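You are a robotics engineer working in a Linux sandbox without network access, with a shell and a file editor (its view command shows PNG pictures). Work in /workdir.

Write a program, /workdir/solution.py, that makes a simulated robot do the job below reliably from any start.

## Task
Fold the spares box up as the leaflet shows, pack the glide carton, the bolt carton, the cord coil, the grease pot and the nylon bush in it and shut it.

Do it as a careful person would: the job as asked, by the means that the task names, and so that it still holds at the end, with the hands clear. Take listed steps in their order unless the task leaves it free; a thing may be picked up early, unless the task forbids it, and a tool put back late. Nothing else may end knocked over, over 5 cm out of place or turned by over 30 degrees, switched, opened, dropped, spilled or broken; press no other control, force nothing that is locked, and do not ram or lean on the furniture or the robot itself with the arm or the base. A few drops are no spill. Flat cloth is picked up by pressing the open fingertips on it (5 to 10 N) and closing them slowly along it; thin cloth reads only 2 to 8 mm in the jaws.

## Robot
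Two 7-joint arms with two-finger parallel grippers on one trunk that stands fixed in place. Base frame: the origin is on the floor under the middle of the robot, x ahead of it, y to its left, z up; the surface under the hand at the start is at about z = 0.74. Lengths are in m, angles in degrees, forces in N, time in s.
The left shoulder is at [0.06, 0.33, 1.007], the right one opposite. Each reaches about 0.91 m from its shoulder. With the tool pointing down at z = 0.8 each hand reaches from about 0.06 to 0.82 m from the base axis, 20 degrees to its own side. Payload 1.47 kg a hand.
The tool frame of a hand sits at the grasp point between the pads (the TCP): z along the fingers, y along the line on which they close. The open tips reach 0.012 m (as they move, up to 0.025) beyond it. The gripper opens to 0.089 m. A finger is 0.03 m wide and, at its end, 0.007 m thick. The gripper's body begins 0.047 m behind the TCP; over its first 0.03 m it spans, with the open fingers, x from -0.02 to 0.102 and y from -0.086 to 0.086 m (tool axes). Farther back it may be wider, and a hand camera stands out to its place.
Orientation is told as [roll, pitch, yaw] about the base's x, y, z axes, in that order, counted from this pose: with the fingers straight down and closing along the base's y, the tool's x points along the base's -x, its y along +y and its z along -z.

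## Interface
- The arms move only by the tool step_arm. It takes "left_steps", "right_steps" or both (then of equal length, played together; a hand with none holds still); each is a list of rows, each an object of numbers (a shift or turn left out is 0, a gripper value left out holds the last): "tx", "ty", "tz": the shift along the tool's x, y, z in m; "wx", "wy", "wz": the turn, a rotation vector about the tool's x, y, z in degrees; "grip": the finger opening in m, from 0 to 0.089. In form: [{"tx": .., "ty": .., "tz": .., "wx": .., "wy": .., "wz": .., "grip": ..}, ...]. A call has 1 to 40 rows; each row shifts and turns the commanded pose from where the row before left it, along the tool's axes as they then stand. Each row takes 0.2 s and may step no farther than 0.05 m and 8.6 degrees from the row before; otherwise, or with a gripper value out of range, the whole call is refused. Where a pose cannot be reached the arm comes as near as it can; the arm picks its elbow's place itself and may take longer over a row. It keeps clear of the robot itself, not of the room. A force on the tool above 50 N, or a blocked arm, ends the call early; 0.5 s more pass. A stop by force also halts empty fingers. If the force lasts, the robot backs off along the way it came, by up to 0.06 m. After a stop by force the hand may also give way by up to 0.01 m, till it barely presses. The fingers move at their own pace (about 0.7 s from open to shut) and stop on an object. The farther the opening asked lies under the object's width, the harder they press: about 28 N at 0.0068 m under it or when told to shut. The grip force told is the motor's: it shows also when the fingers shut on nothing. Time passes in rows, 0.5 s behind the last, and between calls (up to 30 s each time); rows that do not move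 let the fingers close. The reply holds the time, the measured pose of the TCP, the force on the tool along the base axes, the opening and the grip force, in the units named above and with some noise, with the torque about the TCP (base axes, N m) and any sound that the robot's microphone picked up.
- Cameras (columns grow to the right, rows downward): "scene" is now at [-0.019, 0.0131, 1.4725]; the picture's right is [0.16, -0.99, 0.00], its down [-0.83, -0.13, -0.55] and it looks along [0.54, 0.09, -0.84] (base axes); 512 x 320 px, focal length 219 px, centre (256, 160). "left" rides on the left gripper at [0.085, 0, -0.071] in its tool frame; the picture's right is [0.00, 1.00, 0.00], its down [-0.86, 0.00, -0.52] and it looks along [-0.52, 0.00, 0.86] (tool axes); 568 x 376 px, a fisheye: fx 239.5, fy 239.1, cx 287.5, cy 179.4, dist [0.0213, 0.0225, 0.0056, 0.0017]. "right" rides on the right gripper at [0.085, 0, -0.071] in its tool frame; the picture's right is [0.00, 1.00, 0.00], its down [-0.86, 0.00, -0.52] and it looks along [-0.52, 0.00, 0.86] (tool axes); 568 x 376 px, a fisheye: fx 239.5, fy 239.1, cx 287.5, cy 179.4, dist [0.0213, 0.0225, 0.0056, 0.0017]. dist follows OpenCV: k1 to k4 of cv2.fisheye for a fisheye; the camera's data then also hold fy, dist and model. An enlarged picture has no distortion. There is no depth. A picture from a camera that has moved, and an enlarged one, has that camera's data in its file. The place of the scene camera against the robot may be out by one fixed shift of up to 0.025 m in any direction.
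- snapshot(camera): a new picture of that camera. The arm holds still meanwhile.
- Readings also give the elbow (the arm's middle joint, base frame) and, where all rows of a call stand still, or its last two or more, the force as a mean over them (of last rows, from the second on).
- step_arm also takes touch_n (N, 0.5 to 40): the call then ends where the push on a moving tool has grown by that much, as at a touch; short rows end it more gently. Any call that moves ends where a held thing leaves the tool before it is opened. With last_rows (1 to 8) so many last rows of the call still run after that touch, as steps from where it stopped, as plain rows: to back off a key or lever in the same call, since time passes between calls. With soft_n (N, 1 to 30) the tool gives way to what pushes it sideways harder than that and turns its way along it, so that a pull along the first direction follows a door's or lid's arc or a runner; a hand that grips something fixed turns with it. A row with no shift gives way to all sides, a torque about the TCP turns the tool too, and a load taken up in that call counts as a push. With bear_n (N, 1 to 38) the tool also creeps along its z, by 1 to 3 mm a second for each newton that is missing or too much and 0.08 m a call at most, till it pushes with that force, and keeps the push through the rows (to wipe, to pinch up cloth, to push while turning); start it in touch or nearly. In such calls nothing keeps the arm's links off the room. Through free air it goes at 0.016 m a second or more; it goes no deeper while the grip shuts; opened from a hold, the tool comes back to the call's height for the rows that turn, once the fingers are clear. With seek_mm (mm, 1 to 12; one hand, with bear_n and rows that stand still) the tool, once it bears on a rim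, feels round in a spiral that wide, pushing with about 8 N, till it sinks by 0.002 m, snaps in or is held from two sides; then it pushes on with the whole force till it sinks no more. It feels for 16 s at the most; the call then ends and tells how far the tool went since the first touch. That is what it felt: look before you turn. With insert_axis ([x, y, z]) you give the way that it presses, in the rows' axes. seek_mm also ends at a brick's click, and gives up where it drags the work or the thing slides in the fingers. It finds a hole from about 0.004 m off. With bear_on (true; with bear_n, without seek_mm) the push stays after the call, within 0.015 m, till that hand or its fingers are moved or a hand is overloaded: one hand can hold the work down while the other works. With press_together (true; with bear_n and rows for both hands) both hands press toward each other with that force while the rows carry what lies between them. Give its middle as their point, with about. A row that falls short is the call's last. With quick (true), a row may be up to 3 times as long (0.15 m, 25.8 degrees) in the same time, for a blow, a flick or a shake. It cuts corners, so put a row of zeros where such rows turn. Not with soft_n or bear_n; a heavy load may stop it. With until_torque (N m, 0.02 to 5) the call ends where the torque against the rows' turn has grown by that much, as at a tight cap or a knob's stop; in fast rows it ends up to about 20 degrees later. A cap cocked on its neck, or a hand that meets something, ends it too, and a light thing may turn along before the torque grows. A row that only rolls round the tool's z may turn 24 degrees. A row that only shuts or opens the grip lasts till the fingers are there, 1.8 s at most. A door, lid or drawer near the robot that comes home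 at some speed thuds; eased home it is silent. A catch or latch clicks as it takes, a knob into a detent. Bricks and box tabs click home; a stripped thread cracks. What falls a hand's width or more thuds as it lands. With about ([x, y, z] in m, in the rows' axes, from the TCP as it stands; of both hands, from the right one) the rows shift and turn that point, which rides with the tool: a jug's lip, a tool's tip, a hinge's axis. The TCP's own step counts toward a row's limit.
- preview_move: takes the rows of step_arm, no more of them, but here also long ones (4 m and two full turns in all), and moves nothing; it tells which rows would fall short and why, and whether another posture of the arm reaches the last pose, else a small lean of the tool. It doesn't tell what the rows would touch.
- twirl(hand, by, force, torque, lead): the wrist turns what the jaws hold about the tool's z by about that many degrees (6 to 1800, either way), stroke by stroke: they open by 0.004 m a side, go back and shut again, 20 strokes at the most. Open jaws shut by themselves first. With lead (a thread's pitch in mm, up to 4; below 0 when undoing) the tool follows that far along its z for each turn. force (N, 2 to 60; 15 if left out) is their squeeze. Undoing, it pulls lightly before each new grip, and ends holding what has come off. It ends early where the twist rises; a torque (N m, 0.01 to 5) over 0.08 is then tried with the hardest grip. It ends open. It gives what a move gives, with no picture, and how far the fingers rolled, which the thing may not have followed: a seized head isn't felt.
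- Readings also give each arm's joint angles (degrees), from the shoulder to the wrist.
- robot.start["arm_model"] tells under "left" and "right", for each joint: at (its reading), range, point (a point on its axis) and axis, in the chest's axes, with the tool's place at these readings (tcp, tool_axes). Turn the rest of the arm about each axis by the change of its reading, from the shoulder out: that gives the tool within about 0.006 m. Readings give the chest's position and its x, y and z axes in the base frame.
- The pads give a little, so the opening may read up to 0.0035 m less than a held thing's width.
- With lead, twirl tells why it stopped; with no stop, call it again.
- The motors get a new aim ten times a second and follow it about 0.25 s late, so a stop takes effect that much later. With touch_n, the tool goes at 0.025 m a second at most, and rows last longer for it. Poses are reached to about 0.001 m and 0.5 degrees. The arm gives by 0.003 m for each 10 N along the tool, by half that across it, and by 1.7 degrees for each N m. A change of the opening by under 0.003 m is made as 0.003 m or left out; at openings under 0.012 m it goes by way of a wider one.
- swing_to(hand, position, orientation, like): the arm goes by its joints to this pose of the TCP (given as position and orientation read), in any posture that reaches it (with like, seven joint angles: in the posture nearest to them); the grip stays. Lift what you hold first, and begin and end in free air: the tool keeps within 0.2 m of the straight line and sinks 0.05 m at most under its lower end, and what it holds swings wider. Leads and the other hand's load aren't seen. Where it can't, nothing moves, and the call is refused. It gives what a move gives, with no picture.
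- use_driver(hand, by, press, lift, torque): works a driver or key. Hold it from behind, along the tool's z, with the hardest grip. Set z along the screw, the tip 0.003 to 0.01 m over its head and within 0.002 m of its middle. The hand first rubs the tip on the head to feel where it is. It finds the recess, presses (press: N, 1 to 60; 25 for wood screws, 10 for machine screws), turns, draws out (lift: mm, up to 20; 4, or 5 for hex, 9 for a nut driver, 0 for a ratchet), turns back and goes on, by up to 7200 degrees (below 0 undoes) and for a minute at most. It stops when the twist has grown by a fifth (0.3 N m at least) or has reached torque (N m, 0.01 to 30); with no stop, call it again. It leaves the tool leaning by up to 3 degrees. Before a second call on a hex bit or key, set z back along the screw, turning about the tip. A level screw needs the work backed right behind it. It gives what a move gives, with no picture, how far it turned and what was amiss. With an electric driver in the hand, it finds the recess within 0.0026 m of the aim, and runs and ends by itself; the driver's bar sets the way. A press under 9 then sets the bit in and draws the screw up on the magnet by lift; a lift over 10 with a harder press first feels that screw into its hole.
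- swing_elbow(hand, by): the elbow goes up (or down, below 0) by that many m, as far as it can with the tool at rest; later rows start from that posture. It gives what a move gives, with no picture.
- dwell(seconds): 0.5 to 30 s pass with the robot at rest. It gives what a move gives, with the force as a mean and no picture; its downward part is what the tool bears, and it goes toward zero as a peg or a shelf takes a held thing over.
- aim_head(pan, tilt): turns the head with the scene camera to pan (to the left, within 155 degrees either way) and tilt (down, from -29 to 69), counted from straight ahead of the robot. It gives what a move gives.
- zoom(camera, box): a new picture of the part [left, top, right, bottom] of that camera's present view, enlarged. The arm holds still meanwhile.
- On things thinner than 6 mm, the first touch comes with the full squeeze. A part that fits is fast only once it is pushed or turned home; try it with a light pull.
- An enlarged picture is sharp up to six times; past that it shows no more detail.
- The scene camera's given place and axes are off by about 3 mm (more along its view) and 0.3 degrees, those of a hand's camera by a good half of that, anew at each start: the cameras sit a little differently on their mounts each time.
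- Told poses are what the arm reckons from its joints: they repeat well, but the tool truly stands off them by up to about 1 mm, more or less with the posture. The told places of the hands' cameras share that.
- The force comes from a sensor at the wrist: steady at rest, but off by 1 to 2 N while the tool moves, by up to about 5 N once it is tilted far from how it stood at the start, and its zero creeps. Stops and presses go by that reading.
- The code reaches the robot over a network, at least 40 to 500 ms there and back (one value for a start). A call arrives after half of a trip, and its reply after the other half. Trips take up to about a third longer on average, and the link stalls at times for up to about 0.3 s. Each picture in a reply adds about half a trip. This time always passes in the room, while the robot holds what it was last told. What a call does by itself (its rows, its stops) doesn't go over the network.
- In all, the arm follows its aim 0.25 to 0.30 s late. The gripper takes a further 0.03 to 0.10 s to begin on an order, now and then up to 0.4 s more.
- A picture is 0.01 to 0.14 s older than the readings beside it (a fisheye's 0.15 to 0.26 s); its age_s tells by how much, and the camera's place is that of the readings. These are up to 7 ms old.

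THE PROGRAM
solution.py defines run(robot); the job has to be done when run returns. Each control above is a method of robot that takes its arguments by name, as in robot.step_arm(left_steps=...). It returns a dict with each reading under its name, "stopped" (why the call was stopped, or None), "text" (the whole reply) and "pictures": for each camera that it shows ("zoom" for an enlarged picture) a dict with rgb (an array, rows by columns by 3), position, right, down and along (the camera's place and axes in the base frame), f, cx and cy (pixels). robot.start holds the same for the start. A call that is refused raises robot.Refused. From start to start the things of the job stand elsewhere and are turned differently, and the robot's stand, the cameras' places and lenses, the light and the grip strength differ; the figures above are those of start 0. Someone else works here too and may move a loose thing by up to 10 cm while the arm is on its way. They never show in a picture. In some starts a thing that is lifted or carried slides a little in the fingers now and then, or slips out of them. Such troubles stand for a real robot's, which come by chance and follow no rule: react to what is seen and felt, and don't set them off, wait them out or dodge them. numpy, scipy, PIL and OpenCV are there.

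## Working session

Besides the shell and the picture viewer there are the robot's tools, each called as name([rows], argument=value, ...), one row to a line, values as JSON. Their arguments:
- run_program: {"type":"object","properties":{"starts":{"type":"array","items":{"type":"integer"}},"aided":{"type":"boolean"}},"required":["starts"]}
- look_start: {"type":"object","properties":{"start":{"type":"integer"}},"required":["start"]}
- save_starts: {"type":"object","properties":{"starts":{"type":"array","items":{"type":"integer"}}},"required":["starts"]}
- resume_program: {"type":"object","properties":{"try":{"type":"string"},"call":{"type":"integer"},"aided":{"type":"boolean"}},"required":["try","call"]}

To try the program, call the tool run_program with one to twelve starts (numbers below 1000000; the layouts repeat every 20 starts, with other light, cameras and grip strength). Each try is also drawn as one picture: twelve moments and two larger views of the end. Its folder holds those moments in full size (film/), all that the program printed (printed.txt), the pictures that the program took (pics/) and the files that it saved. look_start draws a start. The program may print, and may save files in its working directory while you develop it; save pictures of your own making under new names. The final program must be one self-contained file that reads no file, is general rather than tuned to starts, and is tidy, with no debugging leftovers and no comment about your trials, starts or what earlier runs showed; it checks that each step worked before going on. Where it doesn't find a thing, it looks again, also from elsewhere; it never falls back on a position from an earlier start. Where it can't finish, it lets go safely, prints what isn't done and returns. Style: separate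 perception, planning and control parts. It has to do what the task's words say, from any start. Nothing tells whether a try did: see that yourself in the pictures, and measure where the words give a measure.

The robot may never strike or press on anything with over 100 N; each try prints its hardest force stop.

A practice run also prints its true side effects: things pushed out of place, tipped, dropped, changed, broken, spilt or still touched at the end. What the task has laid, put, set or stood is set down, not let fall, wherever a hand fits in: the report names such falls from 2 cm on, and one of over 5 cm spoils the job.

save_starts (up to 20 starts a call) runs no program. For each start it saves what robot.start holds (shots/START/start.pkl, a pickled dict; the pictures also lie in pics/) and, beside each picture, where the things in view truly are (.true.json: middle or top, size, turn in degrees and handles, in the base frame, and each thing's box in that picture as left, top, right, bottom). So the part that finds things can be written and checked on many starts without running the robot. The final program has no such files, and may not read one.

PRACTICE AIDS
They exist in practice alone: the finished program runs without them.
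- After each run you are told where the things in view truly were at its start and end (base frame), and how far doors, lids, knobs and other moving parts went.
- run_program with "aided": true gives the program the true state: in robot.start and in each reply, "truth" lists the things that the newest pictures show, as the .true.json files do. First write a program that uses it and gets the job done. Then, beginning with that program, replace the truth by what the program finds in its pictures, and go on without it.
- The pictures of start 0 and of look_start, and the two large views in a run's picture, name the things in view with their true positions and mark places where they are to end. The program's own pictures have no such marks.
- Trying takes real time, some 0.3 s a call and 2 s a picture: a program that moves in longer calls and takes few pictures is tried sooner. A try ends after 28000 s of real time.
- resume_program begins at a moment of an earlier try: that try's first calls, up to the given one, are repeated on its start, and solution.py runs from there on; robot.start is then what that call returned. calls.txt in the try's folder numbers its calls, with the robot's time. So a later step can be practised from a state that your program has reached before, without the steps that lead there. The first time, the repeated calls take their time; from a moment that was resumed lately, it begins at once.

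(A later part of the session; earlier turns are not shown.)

```bash
cd /workdir; python3 - <<'E'
import pickle,json
s=pickle.load(open('shots/12/start.pkl','rb'))
print({k:(v if k not in('pictures','arm_model','truth','text') else '...') for k,v in s.items()})
for k,p in s['pictures'].items(): print(k,{a:(b if a!='rgb' else b.shape) for a,b in p.items()})
t=json.load(open('shots/12/pics/000_scene.true.json'))
for th in t['things']: print(json.dumps(th)[:420])
E
ls runs | tail -5; ls runs/041_start12 runs/041_start12/film; cat runs/041_start12/printed.txt | head -40
```

```text
{'stopped': None, 'text': '...', 'clock': 0.0, 'left_position': [0.4206, 0.1918, 1.0797], 'left_orientation': [0.0, -0.2, -0.1], 'left_force': [0.0, 0.0, 0.0], 'left_torque': [0.0, 0.0, 0.0], 'left_grip_width': 0.0888, 'left_gripper_force': 0.1, 'left_joint angles': [38.4, -18.7, -14.4, 116.7, -4.7, 81.3, -154.7], 'left_elbow': [0.0318, 0.369, 1.3011], 'right_position': [0.5136, -0.1836, 0.9861], 'right_orientation': [0.0, 0.0, 0.0], 'right_force': [0.0, 0.0, 0.0], 'right_torque': [0.0, 0.0, 0.0], 'right_grip_width': 0.0888, 'right_gripper_force': 0.0, 'right_joint angles': [-63.9, 29.5, 95.0, 111.5, -30.7, 73.7, -138.8], 'right_elbow': [0.169, -0.4331, 1.2641], 'chest position': [-0.0001, 0.0, 1.007], 'chest axes': [[1.0, 0.0004, 0.0], [-0.0004, 1.0, 0.0], [0.0, 0.0, 1.0]], 'head pan, tilt': [11.3, 57.7], 'pictures': '...', 'arm_model': '...'}
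scene {'position': array([-0.021 ,  0.0162,  1.4712]), 'right': array([ 0.1959, -0.9806,  0.    ]), 'down': array([-0.8289, -0.1656, -0.5343]), 'along': array([ 0.524 ,  0.1046, -0.8453]), 'f': 208.0, 'cx': 256.0, 'cy': 160.0, 'age_s': 0.042, 'rgb': (320, 512, 3)}
right {'position': array([ 0.4286, -0.1834,  1.0565]), 'right': array([-0.0022,  1.    ,  0.0026]), 'down': array([8.560e-01, 5.000e-04, 5.169e-01]), 'along': array([ 0.5169,  0.0034, -0.856 ]), 'f': 239.5, 'cx': 287.5, 'cy': 179.4, 'fy': 239.1, 'dist': array([0.0213, 0.0225, 0.0056, 0.0017]), 'model': 'fisheye', 'age_s': 0.227, 'rgb': (376, 568, 3)}
left {'position': array([0.3355, 0.1924, 1.1503]), 'right': array([7.0e-04, 1.0e+00, 2.2e-03]), 'down': array([ 0.8551, -0.0017,  0.5186]), 'along': array([ 0.5186,  0.0015, -0.8551]), 'f': 239.5, 'cx': 287.5, 'cy': 179.4, 'fy': 239.1, 'dist': array([0.0213, 0.0225, 0.0056, 0.0017]), 'model': 'fisheye', 'age_s': 0.205, 'rgb': (376, 568, 3)}
{"name": "spares box", "centre": [0.454, 0.195, 0.741], "size": [0.173, 0.148, 0.003], "yaw": -91.0, "tilt": 0, "foot_top_z": [0.74, 0.743], "box": [208, 135, 257, 170]}
{"name": "glide carton", "centre": [0.504, -0.051, 0.759], "size": [0.06, 0.042, 0.02], "yaw": -92.0, "tilt": 0, "foot_top_z": [0.749, 0.769], "box": [286, 143, 302, 156]}
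{"name": "spares box inside", "top": [0.455, 0.195, 0.743], "size": [0.146, 0.111], "yaw": -91.0}
{"name": "bolt carton", "centre": [0.501, -0.144, 0.759], "size": [0.055, 0.034, 0.02], "yaw": -92.0, "tilt": 0, "foot_top_z": [0.749, 0.769], "box": [309, 148, 324, 159]}
{"name": "cord coil", "centre": [0.588, -0.099, 0.758], "size": [0.052, 0.052, 0.019], "yaw": -92.0, "tilt": 0, "foot_top_z": [0.749, 0.768], "box": [300, 130, 313, 141]}
{"name": "grease pot", "centre": [0.419, -0.048, 0.759], "size": [0.042, 0.042, 0.021], "yaw": -92.0, "tilt": 0, "foot_top_z": [0.749, 0.77], "box": [285, 161, 296, 172]}
{"name": "nylon bush", "centre": [0.416, -0.138, 0.759], "size": [0.042, 0.042, 0.021], "yaw": -92.0, "tilt": 0, "foot_top_z": [0.749, 0.77], "box": [308, 166, 319, 177]}
{"name": "spares board", "centre": [0.503, -0.096, 0.744], "size": [0.18, 0.26, 0.009], "yaw": -92.0, "tilt": 0, "foot_top_z": [0.74, 0.749], "box": [277, 126, 327, 185]}
{"name": "spares box front wall", "centre": [0.355, 0.197, 0.741], "moves": "turns", "axis": [0.01, 1.0, 0.0], "pivot": [0.38, 0.196, 0.741], "now": -0.0, "shut_open": [90.0, 0.0], "box": [204, 163, 250, 181]}
{"name": "spares box wall top", "centre": [0.328, 0.197, 0.741], "moves": "turns", "axis": [0.01, 1.0, 0.0], "pivot": [0.332, 0.197, 0.741], "now": -0.0, "shut_open": [90.0, 0.0], "box": [205, 173, 246, 182]}
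{"name": "spares box right side", "centre": [0.452, 0.085, 0.741], "moves": "turns", "axis": [-1.0, 0.01, 0.0], "pivot": [0.453, 0.109, 0.741], "now": 0.0, "shut_open": [90.0, 0.0], "box": [250, 142, 268, 172]}
{"name": "spares box left side", "centre": [0.455, 0.306, 0.741], "moves": "turns", "axis": [1.0, -0.01, 0.0], "pivot": [0.455, 0.282, 0.741], "now": 0.0, "shut_open": [90.0, 0.0], "box": [197, 134, 219, 162]}
{"name": "spares box inner wall", "centre": [0.301, 0.197, 0.741], "handles": [[0.286, 0.197, 0.741]], "moves": "turns", "axis": [0.01, 1.0, 0.0], "pivot": [0.325, 0.197, 0.741], "now": -0.0, "shut_open": [90.0, 0.0], "box": [201, 174, 246, 193]}
{"name": "spares box right front ear", "centre": [0.352, 0.086, 0.741], "handles": [[0.33, 0.091, 0.741]], "moves": "turns", "axis": [0.01, 1.0, 0.0], "pivot": [0.382, 0.085, 0.741], "now": -0.0, "shut_open": [90.0, 0.0], "box": [247, 170, 261, 185]}
{"name": "spares box back wall", "centre": [0.552, 0.194, 0.741], "moves": "turns", "axis": [-0.01, -1.0, 0.0], "pivot": [0.528, 0.194, 0.741], "now": -0.0, "shut_open": [90.0, 0.0], "box": [219, 127, 259, 141]}
{"name": "spares box left front ear", "centre": [0.355, 0.307, 0.741], "handles": [[0.332, 0.298, 0.741]], "moves": "turns", "axis": [0.01, 1.0, 0.0], "pivot": [0.384, 0.308, 0.741], "now": -0.0, "shut_open": [90.0, 0.0], "box": [194, 160, 208, 175]}
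037_start12
038_start12
039_start12
040_start12
041_start12
runs/041_start12:
calls.txt
film
film.png
pics
printed.txt
solution.py

runs/041_start12/film:
00_701s.png
01_701s.png
02_701s.png
03_701s.png
04_711s.png
05_711s.png
06_749s.png
07_749s.png
08_810s.png
09_810s.png
10_810s.png
11_811s.png
free: L[260.    2.4 220.4] F[ 0.4 -0.5 -0.1] R[ -19.7 -149.6  140. ] F[0.3 0.4 0.2] box[0.  0.4]y-90t0 BW40 LID0 LW96 RW93 FL58
held: L[259.9   2.5 220.7] F[ 0.1 -0.7 -0.4] R[-73.1 -70.4  51.5] F[-1.1 -2.4 20.3] box[0.  0.4]y-90t0 BW40 LID0 LW96 RW93 FL58
45: L[ 16.1  -0.4 125.9] F[0.9 0.3 0.4] R[-73.  -69.9  51.3] F[-1.5 -2.6 20.5] box[0.  1.4]y-89t0 BW91 LID44 LW96 RW93 FL58
25: L[28.5 -0.3 81.1] F[ 0.4 -0.8  1.4] R[-73.  -69.8  51.3] F[-1.4 -2.1 20.3] box[0.  1.4]y-89t0 BW91 LID64 LW96 RW93 FL58
front: L[28.7 -0.3 80.9] F[ 0.9 -1.   0.7] R[-134.3    0.4   67. ] F[1.2 0.2 0.4] box[-3.   1.4]y-89t0 BW91 LID63 LW96 RW93 FL58
u-82: L[29.2 -0.2 81.2] F[ 2.  -0.5  1.7] R[-97.6   0.4  62.8] F[-0.5 -0.7  0.3] box[-3.   1.4]y-89t0 BW90 LID62 LW96 RW93 FL69
u-74: L[29.1 -0.3 81.7] F[ 2.6 -0.5  2.9] R[-89.5   0.6  57.8] F[-1.2 -0.5  0.5] box[-3.   1.4]y-89t0 BW91 LID61 LW96 RW93 FL85
u-66: L[29.5 -0.1 82.2] F[ 3.1 -0.6  3.7] R[-82.5   0.6  55.6] F[-2.4  0.3  0.5] box[-3.   1.4]y-89t0 BW90 LID61 LW96 RW93 FL96
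u-60: L[29.8 -0.2 82.7] F[ 3.3 -0.7  4.7] R[-76.9   0.5  56. ] F[-2.4  0.1  0.4] box[-3.   1.4]y-89t0 BW90 LID60 LW96 RW93 FL104
e20: L[26.8 -0.2 77.2] F[3.2 0.5 3.2] R[-75.7   0.4  56.5] F[-1.8 -0.6  0.6] box[-3.   1.4]y-89t0 BW91 LID66 LW96 RW93 FL109
e15: L[25.3 -0.3 72.8] F[ 3.4 -0.4  6.1] R[-76.9   0.5  55.7] F[-2.9 -0.3  0.2] box[-3.   1.4]y-89t0 BW90 LID71 LW96 RW93 FL108
e11: L[24.8 -0.3 69.2] F[ 4.4 -0.3  7.1] R[-78.    0.5  55.4] F[-4.   0.   0.3] box[-3.   1.4]y-89t0 BW90 LID74 LW96 RW93 FL106
away: L[21.7 -0.6 65.9] F[ 1.2 -0.   1.5] R[-100.7    0.5   58.9] F[ 0.7 -0.2  0.5] box[-4.   0.4]y-89t0 BW90 LID78 LW96 RW93 FL97
6: L[20.5 -0.1 59.6] F[ 1.3 -0.5  1.5] R[-100.5    0.4   58.8] F[ 0.6 -0.2  0.2] box[-5.   1.4]y-89t0 BW89 LID85 LW96 RW93 FL93
2: L[19.3 -0.2 54.6] F[ 0.6 -0.1  0.7] R[-100.5    0.4   58.7] F[ 0.7 -0.   0.2] box[-6.   1.5]y-89t0 BW88 LID91 LW96 RW93 FL89
-2: L[19.7 -0.3 52. ] F[-1.  -0.4  3.4] R[-100.5    0.3   58.8] F[ 0.7 -0.2  0.4] box[-6.   1.5]y-89t0 BW87 LID93 LW96 RW93 FL86
-6: L[19.8 -0.4 50.3] F[-1.7 -0.3  5.6] R[-100.6    0.3   58.8] F[ 0.7 -0.   0.3] box[-6.   1.5]y-89t0 BW88 LID95 LW95 RW93 FL85
off: L[19.7 -0.4 78.2] F[ 0.4 -0.5 -0.5] R[-100.4    0.4   58.7] F[ 0.6 -0.3  0.2] box[-6.   1.5]y-89t0 BW88 LID95 LW95 RW93 FL85
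end: L[ 19.6  99.6 137.7] F[ 0.4 -0.6 -0.4] R[-110.5  -59.7  118. ] F[ 1.  -0.   0.4] box[-6.   1.5]y-89t0 BW88 LID95 LW95 RW92 FL85
```

View /workdir/start0/pics/000_scene.png

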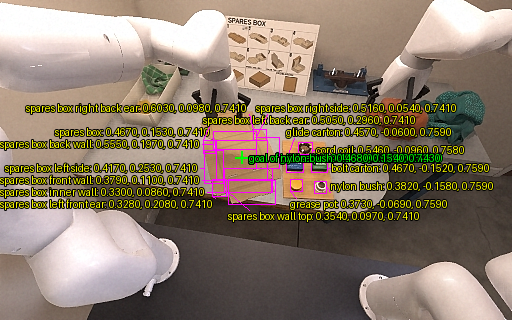

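```bash
cd /workdir; for r in 016 017 019 028 029 030 034 039; do echo "=== $r"; d=$(ls -d runs/${r}_*); awk '/^def run/{p=1} p' $d/solution.py | cut -c1-260; done; head -5 runs/039_start12/calls.txt | cut -c1-200; tail -3 runs/039_start12/calls.txt| cut -c1-200; ls runs/039_start12/pics | wc -l; ls -la --time-style=full-iso runs/039_start12 runs/040_start12 | head -20
python3 - <<'E'
import json,pickle
for i in range(20):
    t={x['name']:x for x in json.load(open(f'/workdir/shots/{i}/pics/000_scene.true.json'))['things']}
    s=pickle.load(open(f'/workdir/shots/{i}/start.pkl','rb'))
    b=t['spares box']; d=t['spares board']
    print(i,b['centre'],b['yaw']+90,b['foot_top_z'],'board',d['centre'][:2],d['yaw']+90,'L',s['left_position'],'R',s['right_position'])
E
```

```text
=== 016
def run(robot):
    b=Bot(robot); b.look(); b.frame()
    unhold(b,1); hold_above(b,1,25,12); b.press('left',24); b.show('held')
    ear(b,-1,-1,150)
    b.zoom_at('scene',(-40,0,20),30)
    b.go('right',[((0,-140,130),None)])
    unhold(b,1); hold_above(b,1,-20,12); b.press('left',24); b.show('held')
    ear(b,-1,1,145)
    b.go('right',[((-60,-100,130),None)])
    b.robot.snapshot(camera='right')
=== 017
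def run(robot):
    b=Bot(robot); b.frame(); ready(b); b.look(); b.frame()
    side(b,1); unhold(b,-1); b.frame()
    side(b,-1); b.frame()
    ear(b,-1,-1,160)
    b.go('right',[((-70,-150,110),None),((90,-150,110),None)])
    ear(b,-1,1,164)
    b.go('right',[((0,-120,130),None)])
    unhold(b,1); b.go('left',[((0,150,130),tool(180))])
    ears(b,1)
    b.go('left',[((-40,120,130),None)])
    unhold(b,-1); b.show('end')
=== 019
def run(robot):
    b=Bot(robot); b.look(); b.frame(); b.only='LS RS LFE RFE FW WT IW'.split()
    b.go('right',[((0,-120,130),None)])
    carry(b,0.50,0.185,0); b.frame()
    front_lift(b); front_roll(b)
=== 028
def run(robot):
    b=Bot(robot); b.look(); b.frame(); b.only='LS LFE RFE FW WT IW'.split()
    b.go('left',[((-60,120,130),None)])
    pinch_wall(b,-1,42); b.frame()
    front_roll(b)
=== 029
def run(robot):
    b=Bot(robot); b.look(); b.frame(); b.only='LS LFE RFE FW WT IW'.split(); W='left'
    R=tool(270); v=20
    def P(g,z): return (np.array([-75.4+g/2,v,z]),R,g)
    def rep(t): b.show(t,[W]); print('   ',b.r['left_grip_width'],b.r['left_gripper_force'],[round(b.ang(k),1) for k in ('FW','WT','IW')])
    b.go(W,[P(30,17),P(34,9)],step=3,rest=2); rep('low')
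    for g in (28,24,21,18,15):
        b.go(W,[P(g,9)],rest=3); rep(g)
    b.zoom_at('left',(-65,40,10),70)
    b.go(W,[(P(14,9)[0],R,0)],rest=3); rep('shut')
    b.go(W,[(P(12,15)[0],R,0)],step=1,rest=3); rep('up')
    b.go(W,[(P(12,9)[0],R,0)],step=1,rest=3); rep('down')
    b.go(W,[(P(14,12)[0],R,36)],rest=3); rep('open')
=== 030
def run(robot):
    b=Bot(robot); b.look(); b.frame(); b.only='LS FW WT IW'.split(); W='left'
    b.g['right']=0; b.grip=b.local('right')
    b.by(W,[0,0,70]); R=tool(180)
    b.go(W,[((-70,20,80),tool(270),0),((-66,20,80),R,0)]); b.sync(W); b.go(W,[((-66,20,58),R,0)],rest=2)
    for N in (8,16,28):
        if N==8: b.tare(W)
        for k in range(4):
            f=b.F(W)[2]
            if f>N-1.5: break
            b.by(W,[0,0,-min(5,(N-f)/2.5)],step=1.5,rest=2)
        b.show(N,[W])
    b.by(W,[0,0,60],step=10); b.sync(W); b.show('top',[W])
    b.go(W,[((0,150,130),tool(180))])
    o=b.o.copy(); p,R=b.local('right',True); b.o=np.array([0.42,0.185,0.74]); b.go('right',[(p+[0,0,1],R)],step=10); release_wall(b,-1); b.look(); b.frame()
    b.only='BW LID LW RW FL'.split()
    b.go('left',[((200,100,160),tool(180))]); b.robot.snapshot(camera='left'); b.note(b.robot.snapshot(camera='left')); b.show('look')
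    b.go('left',[((270,0,130),tool(180))]); b.pics.append(b.robot.snapshot(camera='left')['pictures']['left'])
    b.go('left',[((200,80,130),tool(180))]); b.pics.append(b.robot.snapshot(camera='left')['pictures']['left'])
    b.frame(); pickle.dump((b.pics,b.o,b.A,b.T),open('geo.pkl','wb'))
    b.go('left',[((200,150,130),tool(180))])
=== 034
def run(robot):
    b=Bot(robot); b.look(); b.frame(); b.only='BW LID LW RW FL'.split()
    b.go('right',[((50,-100,130),tool(-90)),((0,-92,130),tool(0))])
    back_wall(b)
    b.go('right',[((40,-200,150),tool(-90)),((100,-200,150),tool(-180))]); b.look(); b.show('bw')
    rear(b)
    b.go('left',[((220,-20,200),tool(270))]); b.note(robot.snapshot(camera='left')); lid_frame(b); b.show('rear')
    flap_fold(b,'left',(260,22,0),U,270,40,162,10,'right',(185,-35),-1)
    unhold(b,-1); b.go('right',[((190,-100,140),tool(-225)),((190,-60,130),tool(-270))])
    b.go('left',[((220,-20,200),tool(270))]); b.note(robot.snapshot(camera='left')); lid_frame(b)
    b.go('left',[((205,130,150),tool(180))])
    flap_fold(b,'left',(200,82,0),V,180,40.5,150,10,'right',(195,-30,0,15,270),-1,20)
    unhold(b,-1); b.go('right',[((190,-130,130),tool(-180))])
    b.go('left',[((220,60,200),tool(270))]); b.note(robot.snapshot(camera='left')); lid_frame(b)
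    flap_fold(b,'right',(200,-82,0),-V,-180,40.5,150,10,'left',(195,30,0,15,270),1,20)
    unhold(b,1); b.go('right',[((100,-200,150),tool(-180))])
    b.go('left',[((220,60,200),tool(270))]); b.note(robot.snapshot(camera='left')); lid_frame(b); b.show('folded')
    lower(b); b.go('left',[((0,200,200),tool(180))]); b.look(); b.show('end')
=== 039
def run(robot):
    b=Bot(robot); b.note(robot.snapshot(camera='left')); b.look(); lid_frame(b); b.only='BW LID LW RW FL'.split()
    def peek(): b.go('left',[((220,60,200),tool(270))]); b.note(robot.snapshot(camera='left')); lid_frame(b)
    flap_fold(b,'left',(260,22,0),U,270,40,105,5,'right',(185,-35),-1)
    unhold(b,-1); b.go('right',[((150,-200,140),tool(-180))]); peek()
    b.go('left',[((205,130,150),tool(180))])
    b.go('right',[((150,-200,140),tool(-270))])
    flap_fold(b,'left',(200,82,0),V,180,40.5,161,10,'right',(195,-30,0,15,270),-1,20)
    unhold(b,-1); b.go('right',[((150,-200,140),tool(-270)),((150,-200,140),tool(-180))]); peek()
    flap_fold(b,'right',(200,-82,0),-V,-180,40.5,161,10,'left',(195,30,0,15,270),1,20)
    unhold(b,1); b.go('right',[((100,-200,150),tool(-180))]); peek(); b.show('folded')
    lower(b); b.go('left',[((0,200,200),tool(180))]); b.look(); b.frame()
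    shut_lid(b)
1 6.7 s step_arm
2 7.0 s snapshot
3 8.6 s step_arm
4 10.4 s step_arm
5 12.0 s step_arm
326 815.2 s dwell
327 815.5 s snapshot
328 815.9 s snapshot
50
runs/039_start12:
total 1560
drwxr-xr-x  4 agent agent    4096 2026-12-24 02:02:13.717951255 +0000 .
drwxr-xr-x 42 agent agent    4096 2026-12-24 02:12:51.585978159 +0000 ..
-rw-r--r--  1 agent agent    6707 1970-01-01 00:00:00.000000000 +0000 calls.txt
drwxr-xr-x  2 agent agent    4096 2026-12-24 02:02:13.673951253 +0000 film
-rw-r--r--  1 agent agent 1534692 1970-01-01 00:00:00.000000000 +0000 film.png
drwxr-xr-x  2 agent agent    4096 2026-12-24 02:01:51.057532430 +0000 pics
-rw-r--r--  1 agent agent    4102 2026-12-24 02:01:51.061950299 +0000 printed.txt
-rw-r--r--  1 agent agent   26485 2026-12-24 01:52:43.258351544 +0000 solution.py

runs/040_start12:
total 1592
drwxr-xr-x  4 agent agent    4096 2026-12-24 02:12:08.977976362 +0000 .
drwxr-xr-x 42 agent agent    4096 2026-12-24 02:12:51.585978159 +0000 ..
-rw-r--r--  1 agent agent    6728 1970-01-01 00:00:00.000000000 +0000 calls.txt
drwxr-xr-x  2 agent agent    4096 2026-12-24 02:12:08.969976362 +0000 film
-rw-r--r--  1 agent agent 1571305 1970-01-01 00:00:00.000000000 +0000 film.png
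drwxr-xr-x  2 agent agent    4096 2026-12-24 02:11:30.121301258 +0000 pics
-rw-r--r--  1 agent agent    2365 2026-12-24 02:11:30.125974723 +0000 printed.txtTraceback (most recent call last):
  File "<stdin>", line 5, in <module>
KeyError: 'spares board'
```

```bash
cd /workdir; python3 - <<'E'
import json,pickle,glob
for i in range(20):
    t={}
    for f in glob.glob(f'/workdir/shots/{i}/pics/000_*.true.json'):
        t.update({x['name']:x for x in json.load(open(f))['things']})
    s=pickle.load(open(f'/workdir/shots/{i}/start.pkl','rb'))
    b=t['spares box']; d=t.get('spares board',{'centre':[0,0],'yaw':0})
    print(i,b['centre'][:2],b['yaw']+90,b['foot_top_z'][0],'board',d['centre'][:2],d['yaw']+90,'L',[round(x,2) for x in s['left_position']],'R',[round(x,2) for x in s['right_position']])
E
cat runs/017_start12/printed.txt | cut -c1-150 | head -40; cat runs/030_start12/printed.txt | head -12; cat runs/039_start12/printed.txt | head -16
```

```text
0 [0.467, 0.153] 26.0 0.74 board [0, 0] 90 L [0.47, 0.19, 0.98] R [0.57, -0.3, 0.99]
1 [0.47, 0.198] 13.0 0.74 board [0, 0] 90 L [0.48, 0.22, 0.97] R [0.5, -0.24, 1.0]
2 [0.48, 0.196] -11.0 0.74 board [0.491, -0.095] 6.0 L [0.43, 0.18, 1.07] R [0.42, -0.2, 1.07]
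3 [0.476, 0.17] -2.0 0.74 board [0.478, -0.099] -5.0 L [0.43, 0.17, 1.03] R [0.59, -0.28, 0.98]
4 [0.482, 0.2] -18.0 0.74 board [0.489, -0.102] 4.0 L [0.43, 0.18, 1.02] R [0.43, -0.18, 1.0]
5 [0.538, 0.222] 13.0 0.74 board [0.471, -0.098] -5.0 L [0.43, 0.17, 1.03] R [0.43, -0.18, 1.06]
6 [0.507, 0.187] 14.0 0.74 board [0, 0] 90 L [0.46, 0.23, 1.0] R [0.43, -0.17, 1.06]
7 [0.565, 0.206] -17.0 0.74 board [0.468, -0.102] 7.0 L [0.37, 0.13, 1.08] R [0.42, -0.2, 1.02]
8 [0.452, 0.189] -12.0 0.74 board [0.492, -0.096] 2.0 L [0.57, 0.3, 1.02] R [0.42, -0.19, 1.01]
9 [0.469, 0.214] 33.0 0.74 board [0.481, -0.094] 0.0 L [0.41, 0.21, 1.08] R [0.44, -0.13, 1.03]
10 [0.514, 0.196] -2.0 0.74 board [0.504, -0.097] 3.0 L [0.42, 0.19, 1.06] R [0.43, -0.16, 1.07]
11 [0.561, 0.212] -2.0 0.74 board [0.477, -0.105] 4.0 L [0.4, 0.23, 1.04] R [0.42, -0.19, 1.04]
12 [0.454, 0.195] -1.0 0.74 board [0.503, -0.096] -2.0 L [0.42, 0.19, 1.08] R [0.51, -0.18, 0.99]
13 [0.494, 0.22] 4.0 0.74 board [0.498, -0.097] -3.0 L [0.41, 0.2, 1.04] R [0.38, -0.1, 1.07]
14 [0.507, 0.209] 19.0 0.74 board [0.494, -0.1] -3.0 L [0.43, 0.16, 1.03] R [0.42, -0.2, 1.01]
15 [0.471, 0.158] 2.0 0.74 board [0.491, -0.094] 8.0 L [0.43, 0.18, 1.07] R [0.42, -0.19, 1.06]
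16 [0.512, 0.21] -11.0 0.74 board [0, 0] 90 L [0.44, 0.15, 1.0] R [0.42, -0.2, 1.06]
17 [0.509, 0.202] 2.0 0.74 board [0, 0] 90 L [0.47, 0.26, 0.99] R [0.42, -0.2, 1.06]
18 [0.559, 0.185] 26.0 0.74 board [0.48, -0.094] 8.0 L [0.42, 0.19, 1.04] R [0.44, -0.23, 1.07]
19 [0.485, 0.186] -18.0 0.74 board [0.472, -0.097] 1.0 L [0.43, 0.16, 1.02] R [0.43, -0.17, 1.0]
in: L[  0.4 111.8   4.3] F[-0.3 10.6  0. ] R[  0.9 -15.5   3.2] F[-2.2 -4.6 25.1] box[ 0.  -0.4  1. ]y-91.0t0 
lift: L[ 0.6 98.9 35.9] F[-0.5  8.3  2.2] box[ 0.  -0.4  1. ]y-91.0t0 LS43
rel: L[ -0.1 116.8   5.6] F[ 0.2 -0.1 -0.2] box[ 1.  -0.4  1. ]y-91.0t0 LS17
over: L[ 0.3 48.7 33.6] F[-1.4  2.   2.4] R[  1.  -15.5   3.2] F[-2.2 -4.1 24.7] box[ 1.  -0.4  1. ]y-91.0t0 LS132
done: L[ -0.1  88.4 102.4] F[ 0.5 -0.1 -0.3] R[  1.2 -15.3   3.2] F[-1.6 -3.7 24.4] box[1.  0.6 1. ]y-91.0t0 LS79
  ! right [-1.3 -2.2 -6.4] 0.7
in: L[-0.5 15.5  3.9] F[-5.3  0.8 26.1] R[   0.1 -112.4    2.4] F[ -2.4 -11.1   5. ] box[-0.   0.2  1. ]y-91.0t0 LS79
lift: R[   0.9 -101.2   32.5] F[-0.5 -9.2  2.2] box[1.  1.2 1. ]y-91.0t0 LS79 RS39
rel: R[  -0.3 -116.9    6.1] F[-0.1  0.1  0. ] box[1.  1.2 1. ]y-91.0t0 LS79 RS15
over: L[ 0.3 16.2  3.8] F[-4.2  1.3 25.5] R[  0.6 -48.3  34.5] F[-0.2 -2.3  2.7] box[1.  1.2 1. ]y-90.0t0 LS79 RS131
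done: L[ 0.7 16.2  3.8] F[-3.4  1.3 25. ] R[ -0.3 -88.1 102.1] F[0.1 0.1 0.1] box[1.  1.2 1. ]y-91.0t0 LS79 RS78
pinch: R[-56.6 -80.6  22.5] F[-1.5 -1.  -0.2] box[0.6 0.4 1. ]y-91.0t0 LS79 RS90 RFE159
0.0141 0.5
ear: R[-70.3 -69.9  90.4] F[-0.   0.1 -0.2] box[0.6 0.4 1. ]y-91.0t0 LS79 RS78 RFE94
pinch: R[ 56.5 -82.4  22. ] F[ 1.7 -1.6 -0.2] box[ 0.6 -0.6  1. ]y-91.0t0 LS79 RS89 RFE94 RBE162
0.0124 1.0
ear: R[ 71.2 -70.7  89.9] F[-0.1 -0.2 -0.1] box[0.6 0.4 1. ]y-91.0t0 LS79 RS78 RFE94 RBE96
pinch: L[-56.1  80.3  22.3] F[-0.3 -0.  -0.5] box[ 0.  -0.4  1. ]y-90.0t0 LS89 RS78 LFE159 RFE94 RBE96
0.0145 0.7
ear: L[-70.8  70.7  90.4] F[-0.1 -0.  -0.3] box[ 0.  -0.4  1. ]y-90.0t0 LS79 RS78 LFE94 RFE94 RBE96
pinch: L[55.2 81.5 22.6] F[ 0.2  0.  -0.3] box[ 0.  -0.4  1. ]y-90.0t0 LS89 RS78 LFE94 RFE94 LBE163 RBE96
0.0128 0.5
ear: L[70.4 70.1 91.2] F[ 0.1 -0.5 -0.4] box[ 0.  -0.4  1. ]y-90.0t0 LS79 RS78 LFE94 RFE94 LBE96 RBE96
  ! right [-1.1 -1.2 -4.4] 0.5
end: L[-38.6 119.  130.6] F[ 0.  -0.3 -0.2] R[ -0.2 -20.2  79.8] F[0.1 0.2 0.2] box[-1.  -2.4  1. ]y-90.0t0 LS79 RS78 LFE94 RFE94 LBE96 RBE96
  # heard: click, click
8: L[-65.3  19.9  51.8] F[-1.5  0.8  7. ] box[ 0.  -0.2]y-90t0 LS89 FW90 WT81 IW98
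16: L[-64.4  19.8  51.2] F[-5.   1.2 17.3] box[ 0.  -0.2]y-90t0 LS89 FW91 WT86 IW93
28: L[-64.1  19.8  50.8] F[-9.7  3.  28. ] box[ 0.  -0.2]y-90t0 LS89 FW91 WT90 IW90
top: L[-66.2  20.2 100.4] F[ 0.1 -0.5 -0.4] box[ 0.  -0.2]y-90t0 LS89 FW89 WT90 IW89
look: L[199.9 100.1 159.3] F[-0.  -0.6 -0.6] R[ 43.3 -86.2 102.8] F[0.2 0.4 0.2] box[-0.  -0.4]y-90t0 BW0 LW0 RW0
lid frame [421. 183. 740.] 0.0
land: L[286.8  21.6   4.5] F[-0.3 -1.6  1.5] box[17.  1.]y-90t38 BW38 LID0 LW1 RW0 FL0
in: L[279.6  22.9   5.7] F[10.  -1.  -0.2] box[17.  1.]y-90t38 BW38 LID0 LW1 RW0 FL2
lift: L[268.9  23.5  30.7] F[7.2 0.3 0.9] box[16.  1.]y-90t38 BW38 LID0 LW1 RW0 FL42
over: L[244.1  21.6  35.4] F[ 3.5 -0.6 -1.4] box[16.  1.]y-90t38 BW38 LID0 LW1 RW0 FL101
done: L[281.9  21.6 101.6] F[ 0.4 -0.6 -1.1] box[16.  0.]y-90t38 BW38 LID0 LW1 RW0 FL58
  ! right [ -3.4  -1.7 -10.2] 1.2
lid frame [420. 182. 740.] 0.0
land: L[199.9 109.6   3.9] F[-1.1 -1.2  2.6] box[16.  0.]y-90t38 BW38 LID0 LW1 RW0 FL58
in: L[199.8  99.8   3.6] F[-0.9 10.2  2.4] box[16.  0.]y-90t38 BW38 LID0 LW1 RW0 FL58
lift: L[199.9  89.   30.3] F[-1.1  9.7  3.4] box[16.  0.]y-90t38 BW38 LID0 LW44 RW0 FL58
over: L[200.7  42.1  18.5] F[-0.8  0.8  3.1] box[16.  0.]y-90t38 BW38 LID0 LW160 RW0 FL58
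done: L[200.5 105.  101.4] F[ 0.4 -0.6 -0.3] box[16.  0.]y-90t38 BW38 LID0 LW96 RW0 FL58
  ! right [ -3.9  -2.6 -11.3] 1.1
lid frame [419.7 181.  740. ] 1.178550223766463e-30
land: R[ 200.1 -108.8    2.8] F[-0.6 -0.3  2.7] box[16.3  0. ]y-90t38 BW38 LID0 LW96 RW0 FL58
```

```bash
cd /workdir; python3 - <<'E'
from PIL import Image
import glob
fs=sorted(glob.glob('runs/039_start12/pics/*.png'))
print([f.split('/')[-1] for f in fs])
ims=[Image.open(f) for f in fs if 'left' in f][:4]
W=Image.new('RGB',(568*2,376*2))
for i,im in enumerate(ims): W.paste(im,((i%2)*568,(i//2)*376))
W.save('/tmp/v.png')
E
cat runs/028_start12/printed.txt | cut -c1-130
```

```text
['222_left.png', '223_left.png', '224_scene.png', '252_left.png', '289_left.png', '321_left.png', '327_scene.png', '330_scene.png', '341_right.png', '343_right.png', '349_right.png', '352_right.png', '354_right.png', '356_right.png', '358_right.png', '360_right.png', '362_right.png', '364_right.png', '366_right.png', '368_right.png', '370_right.png', '372_right.png', '374_right.png', '379_scene.png', '380_right.png']
in: L[-180.7   20.     2.9] F[-3.7  0.9 -0.3] box[ 3.6 -1.8]y-90t5 LS79 LFE94 RFE94 FW0 WT-0 IW-0
flat: L[-180.2   20.     3.1] F[-2.7  1.3 -0.9] box[ 2.6 -1.8]y-90t0 LS79 LFE94 RFE94 FW8 WT4 IW4
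A: L[-81.9  18.9  78.4] F[-1.3 -0.5  1. ] box[ 2.6 -0.8]y-91t0 LS79 LFE94 RFE94 FW85 WT7 IW6
B50: L[-47.6  18.9  72.9] F[-4.3  0.3  1.3] box[4.6 0.2]y-91t0 LS79 LFE97 RFE111 FW91 WT37 IW12
B95: L[-32.1  17.6  50.6] F[-0.  -1.   4.3] box[2.6 0.2]y-91t0 LS85 LFE98 RFE100 FW91 WT58 IW38
open: L[-63.5  18.1  52. ] F[ 1.4 -1.4  2.7] box[0.6 0.2]y-90t0 LS86 LFE89 RFE94 FW83 WT68 IW37
strad: L[-53.8  18.6  37. ] F[-1.2 -0.3  0.9] box[0.6 0.2]y-90t0 LS86 LFE93 RFE94 FW86 WT70 IW35
C128: L[-56.5  18.5  25.1] F[-0.6  0.1  2.1] box[0.6 0.2]y-90t0 LS89 LFE93 RFE93 FW90 WT90 IW36
0.038 2.1
C158: L[-64.5  18.5  19.3] F[-0.9  0.3  2.7] box[0.6 0.2]y-90t0 LS90 LFE90 RFE90 FW89 WT97 IW58
0.0229 3.2
C188: L[-67.2  18.4  19.2] F[ 3.7 -1.   2.1] box[-1.4  0.2]y-90t0 LS90 LFE90 RFE90 FW89 WT94 IW66
0.0204 25.4
squeeze: L[-67.4  18.5  19.6] F[ 3.2 -0.8  2.6] box[-1.4  0.2]y-90t0 LS90 LFE90 RFE90 FW89 WT93 IW67
0.0199 25.3
open: L[-70.   18.6  18.4] F[ 1.8 -1.7  2.2] box[-1.4  0.2]y-90t0 LS90 LFE90 RFE90 FW89 WT94 IW62
```

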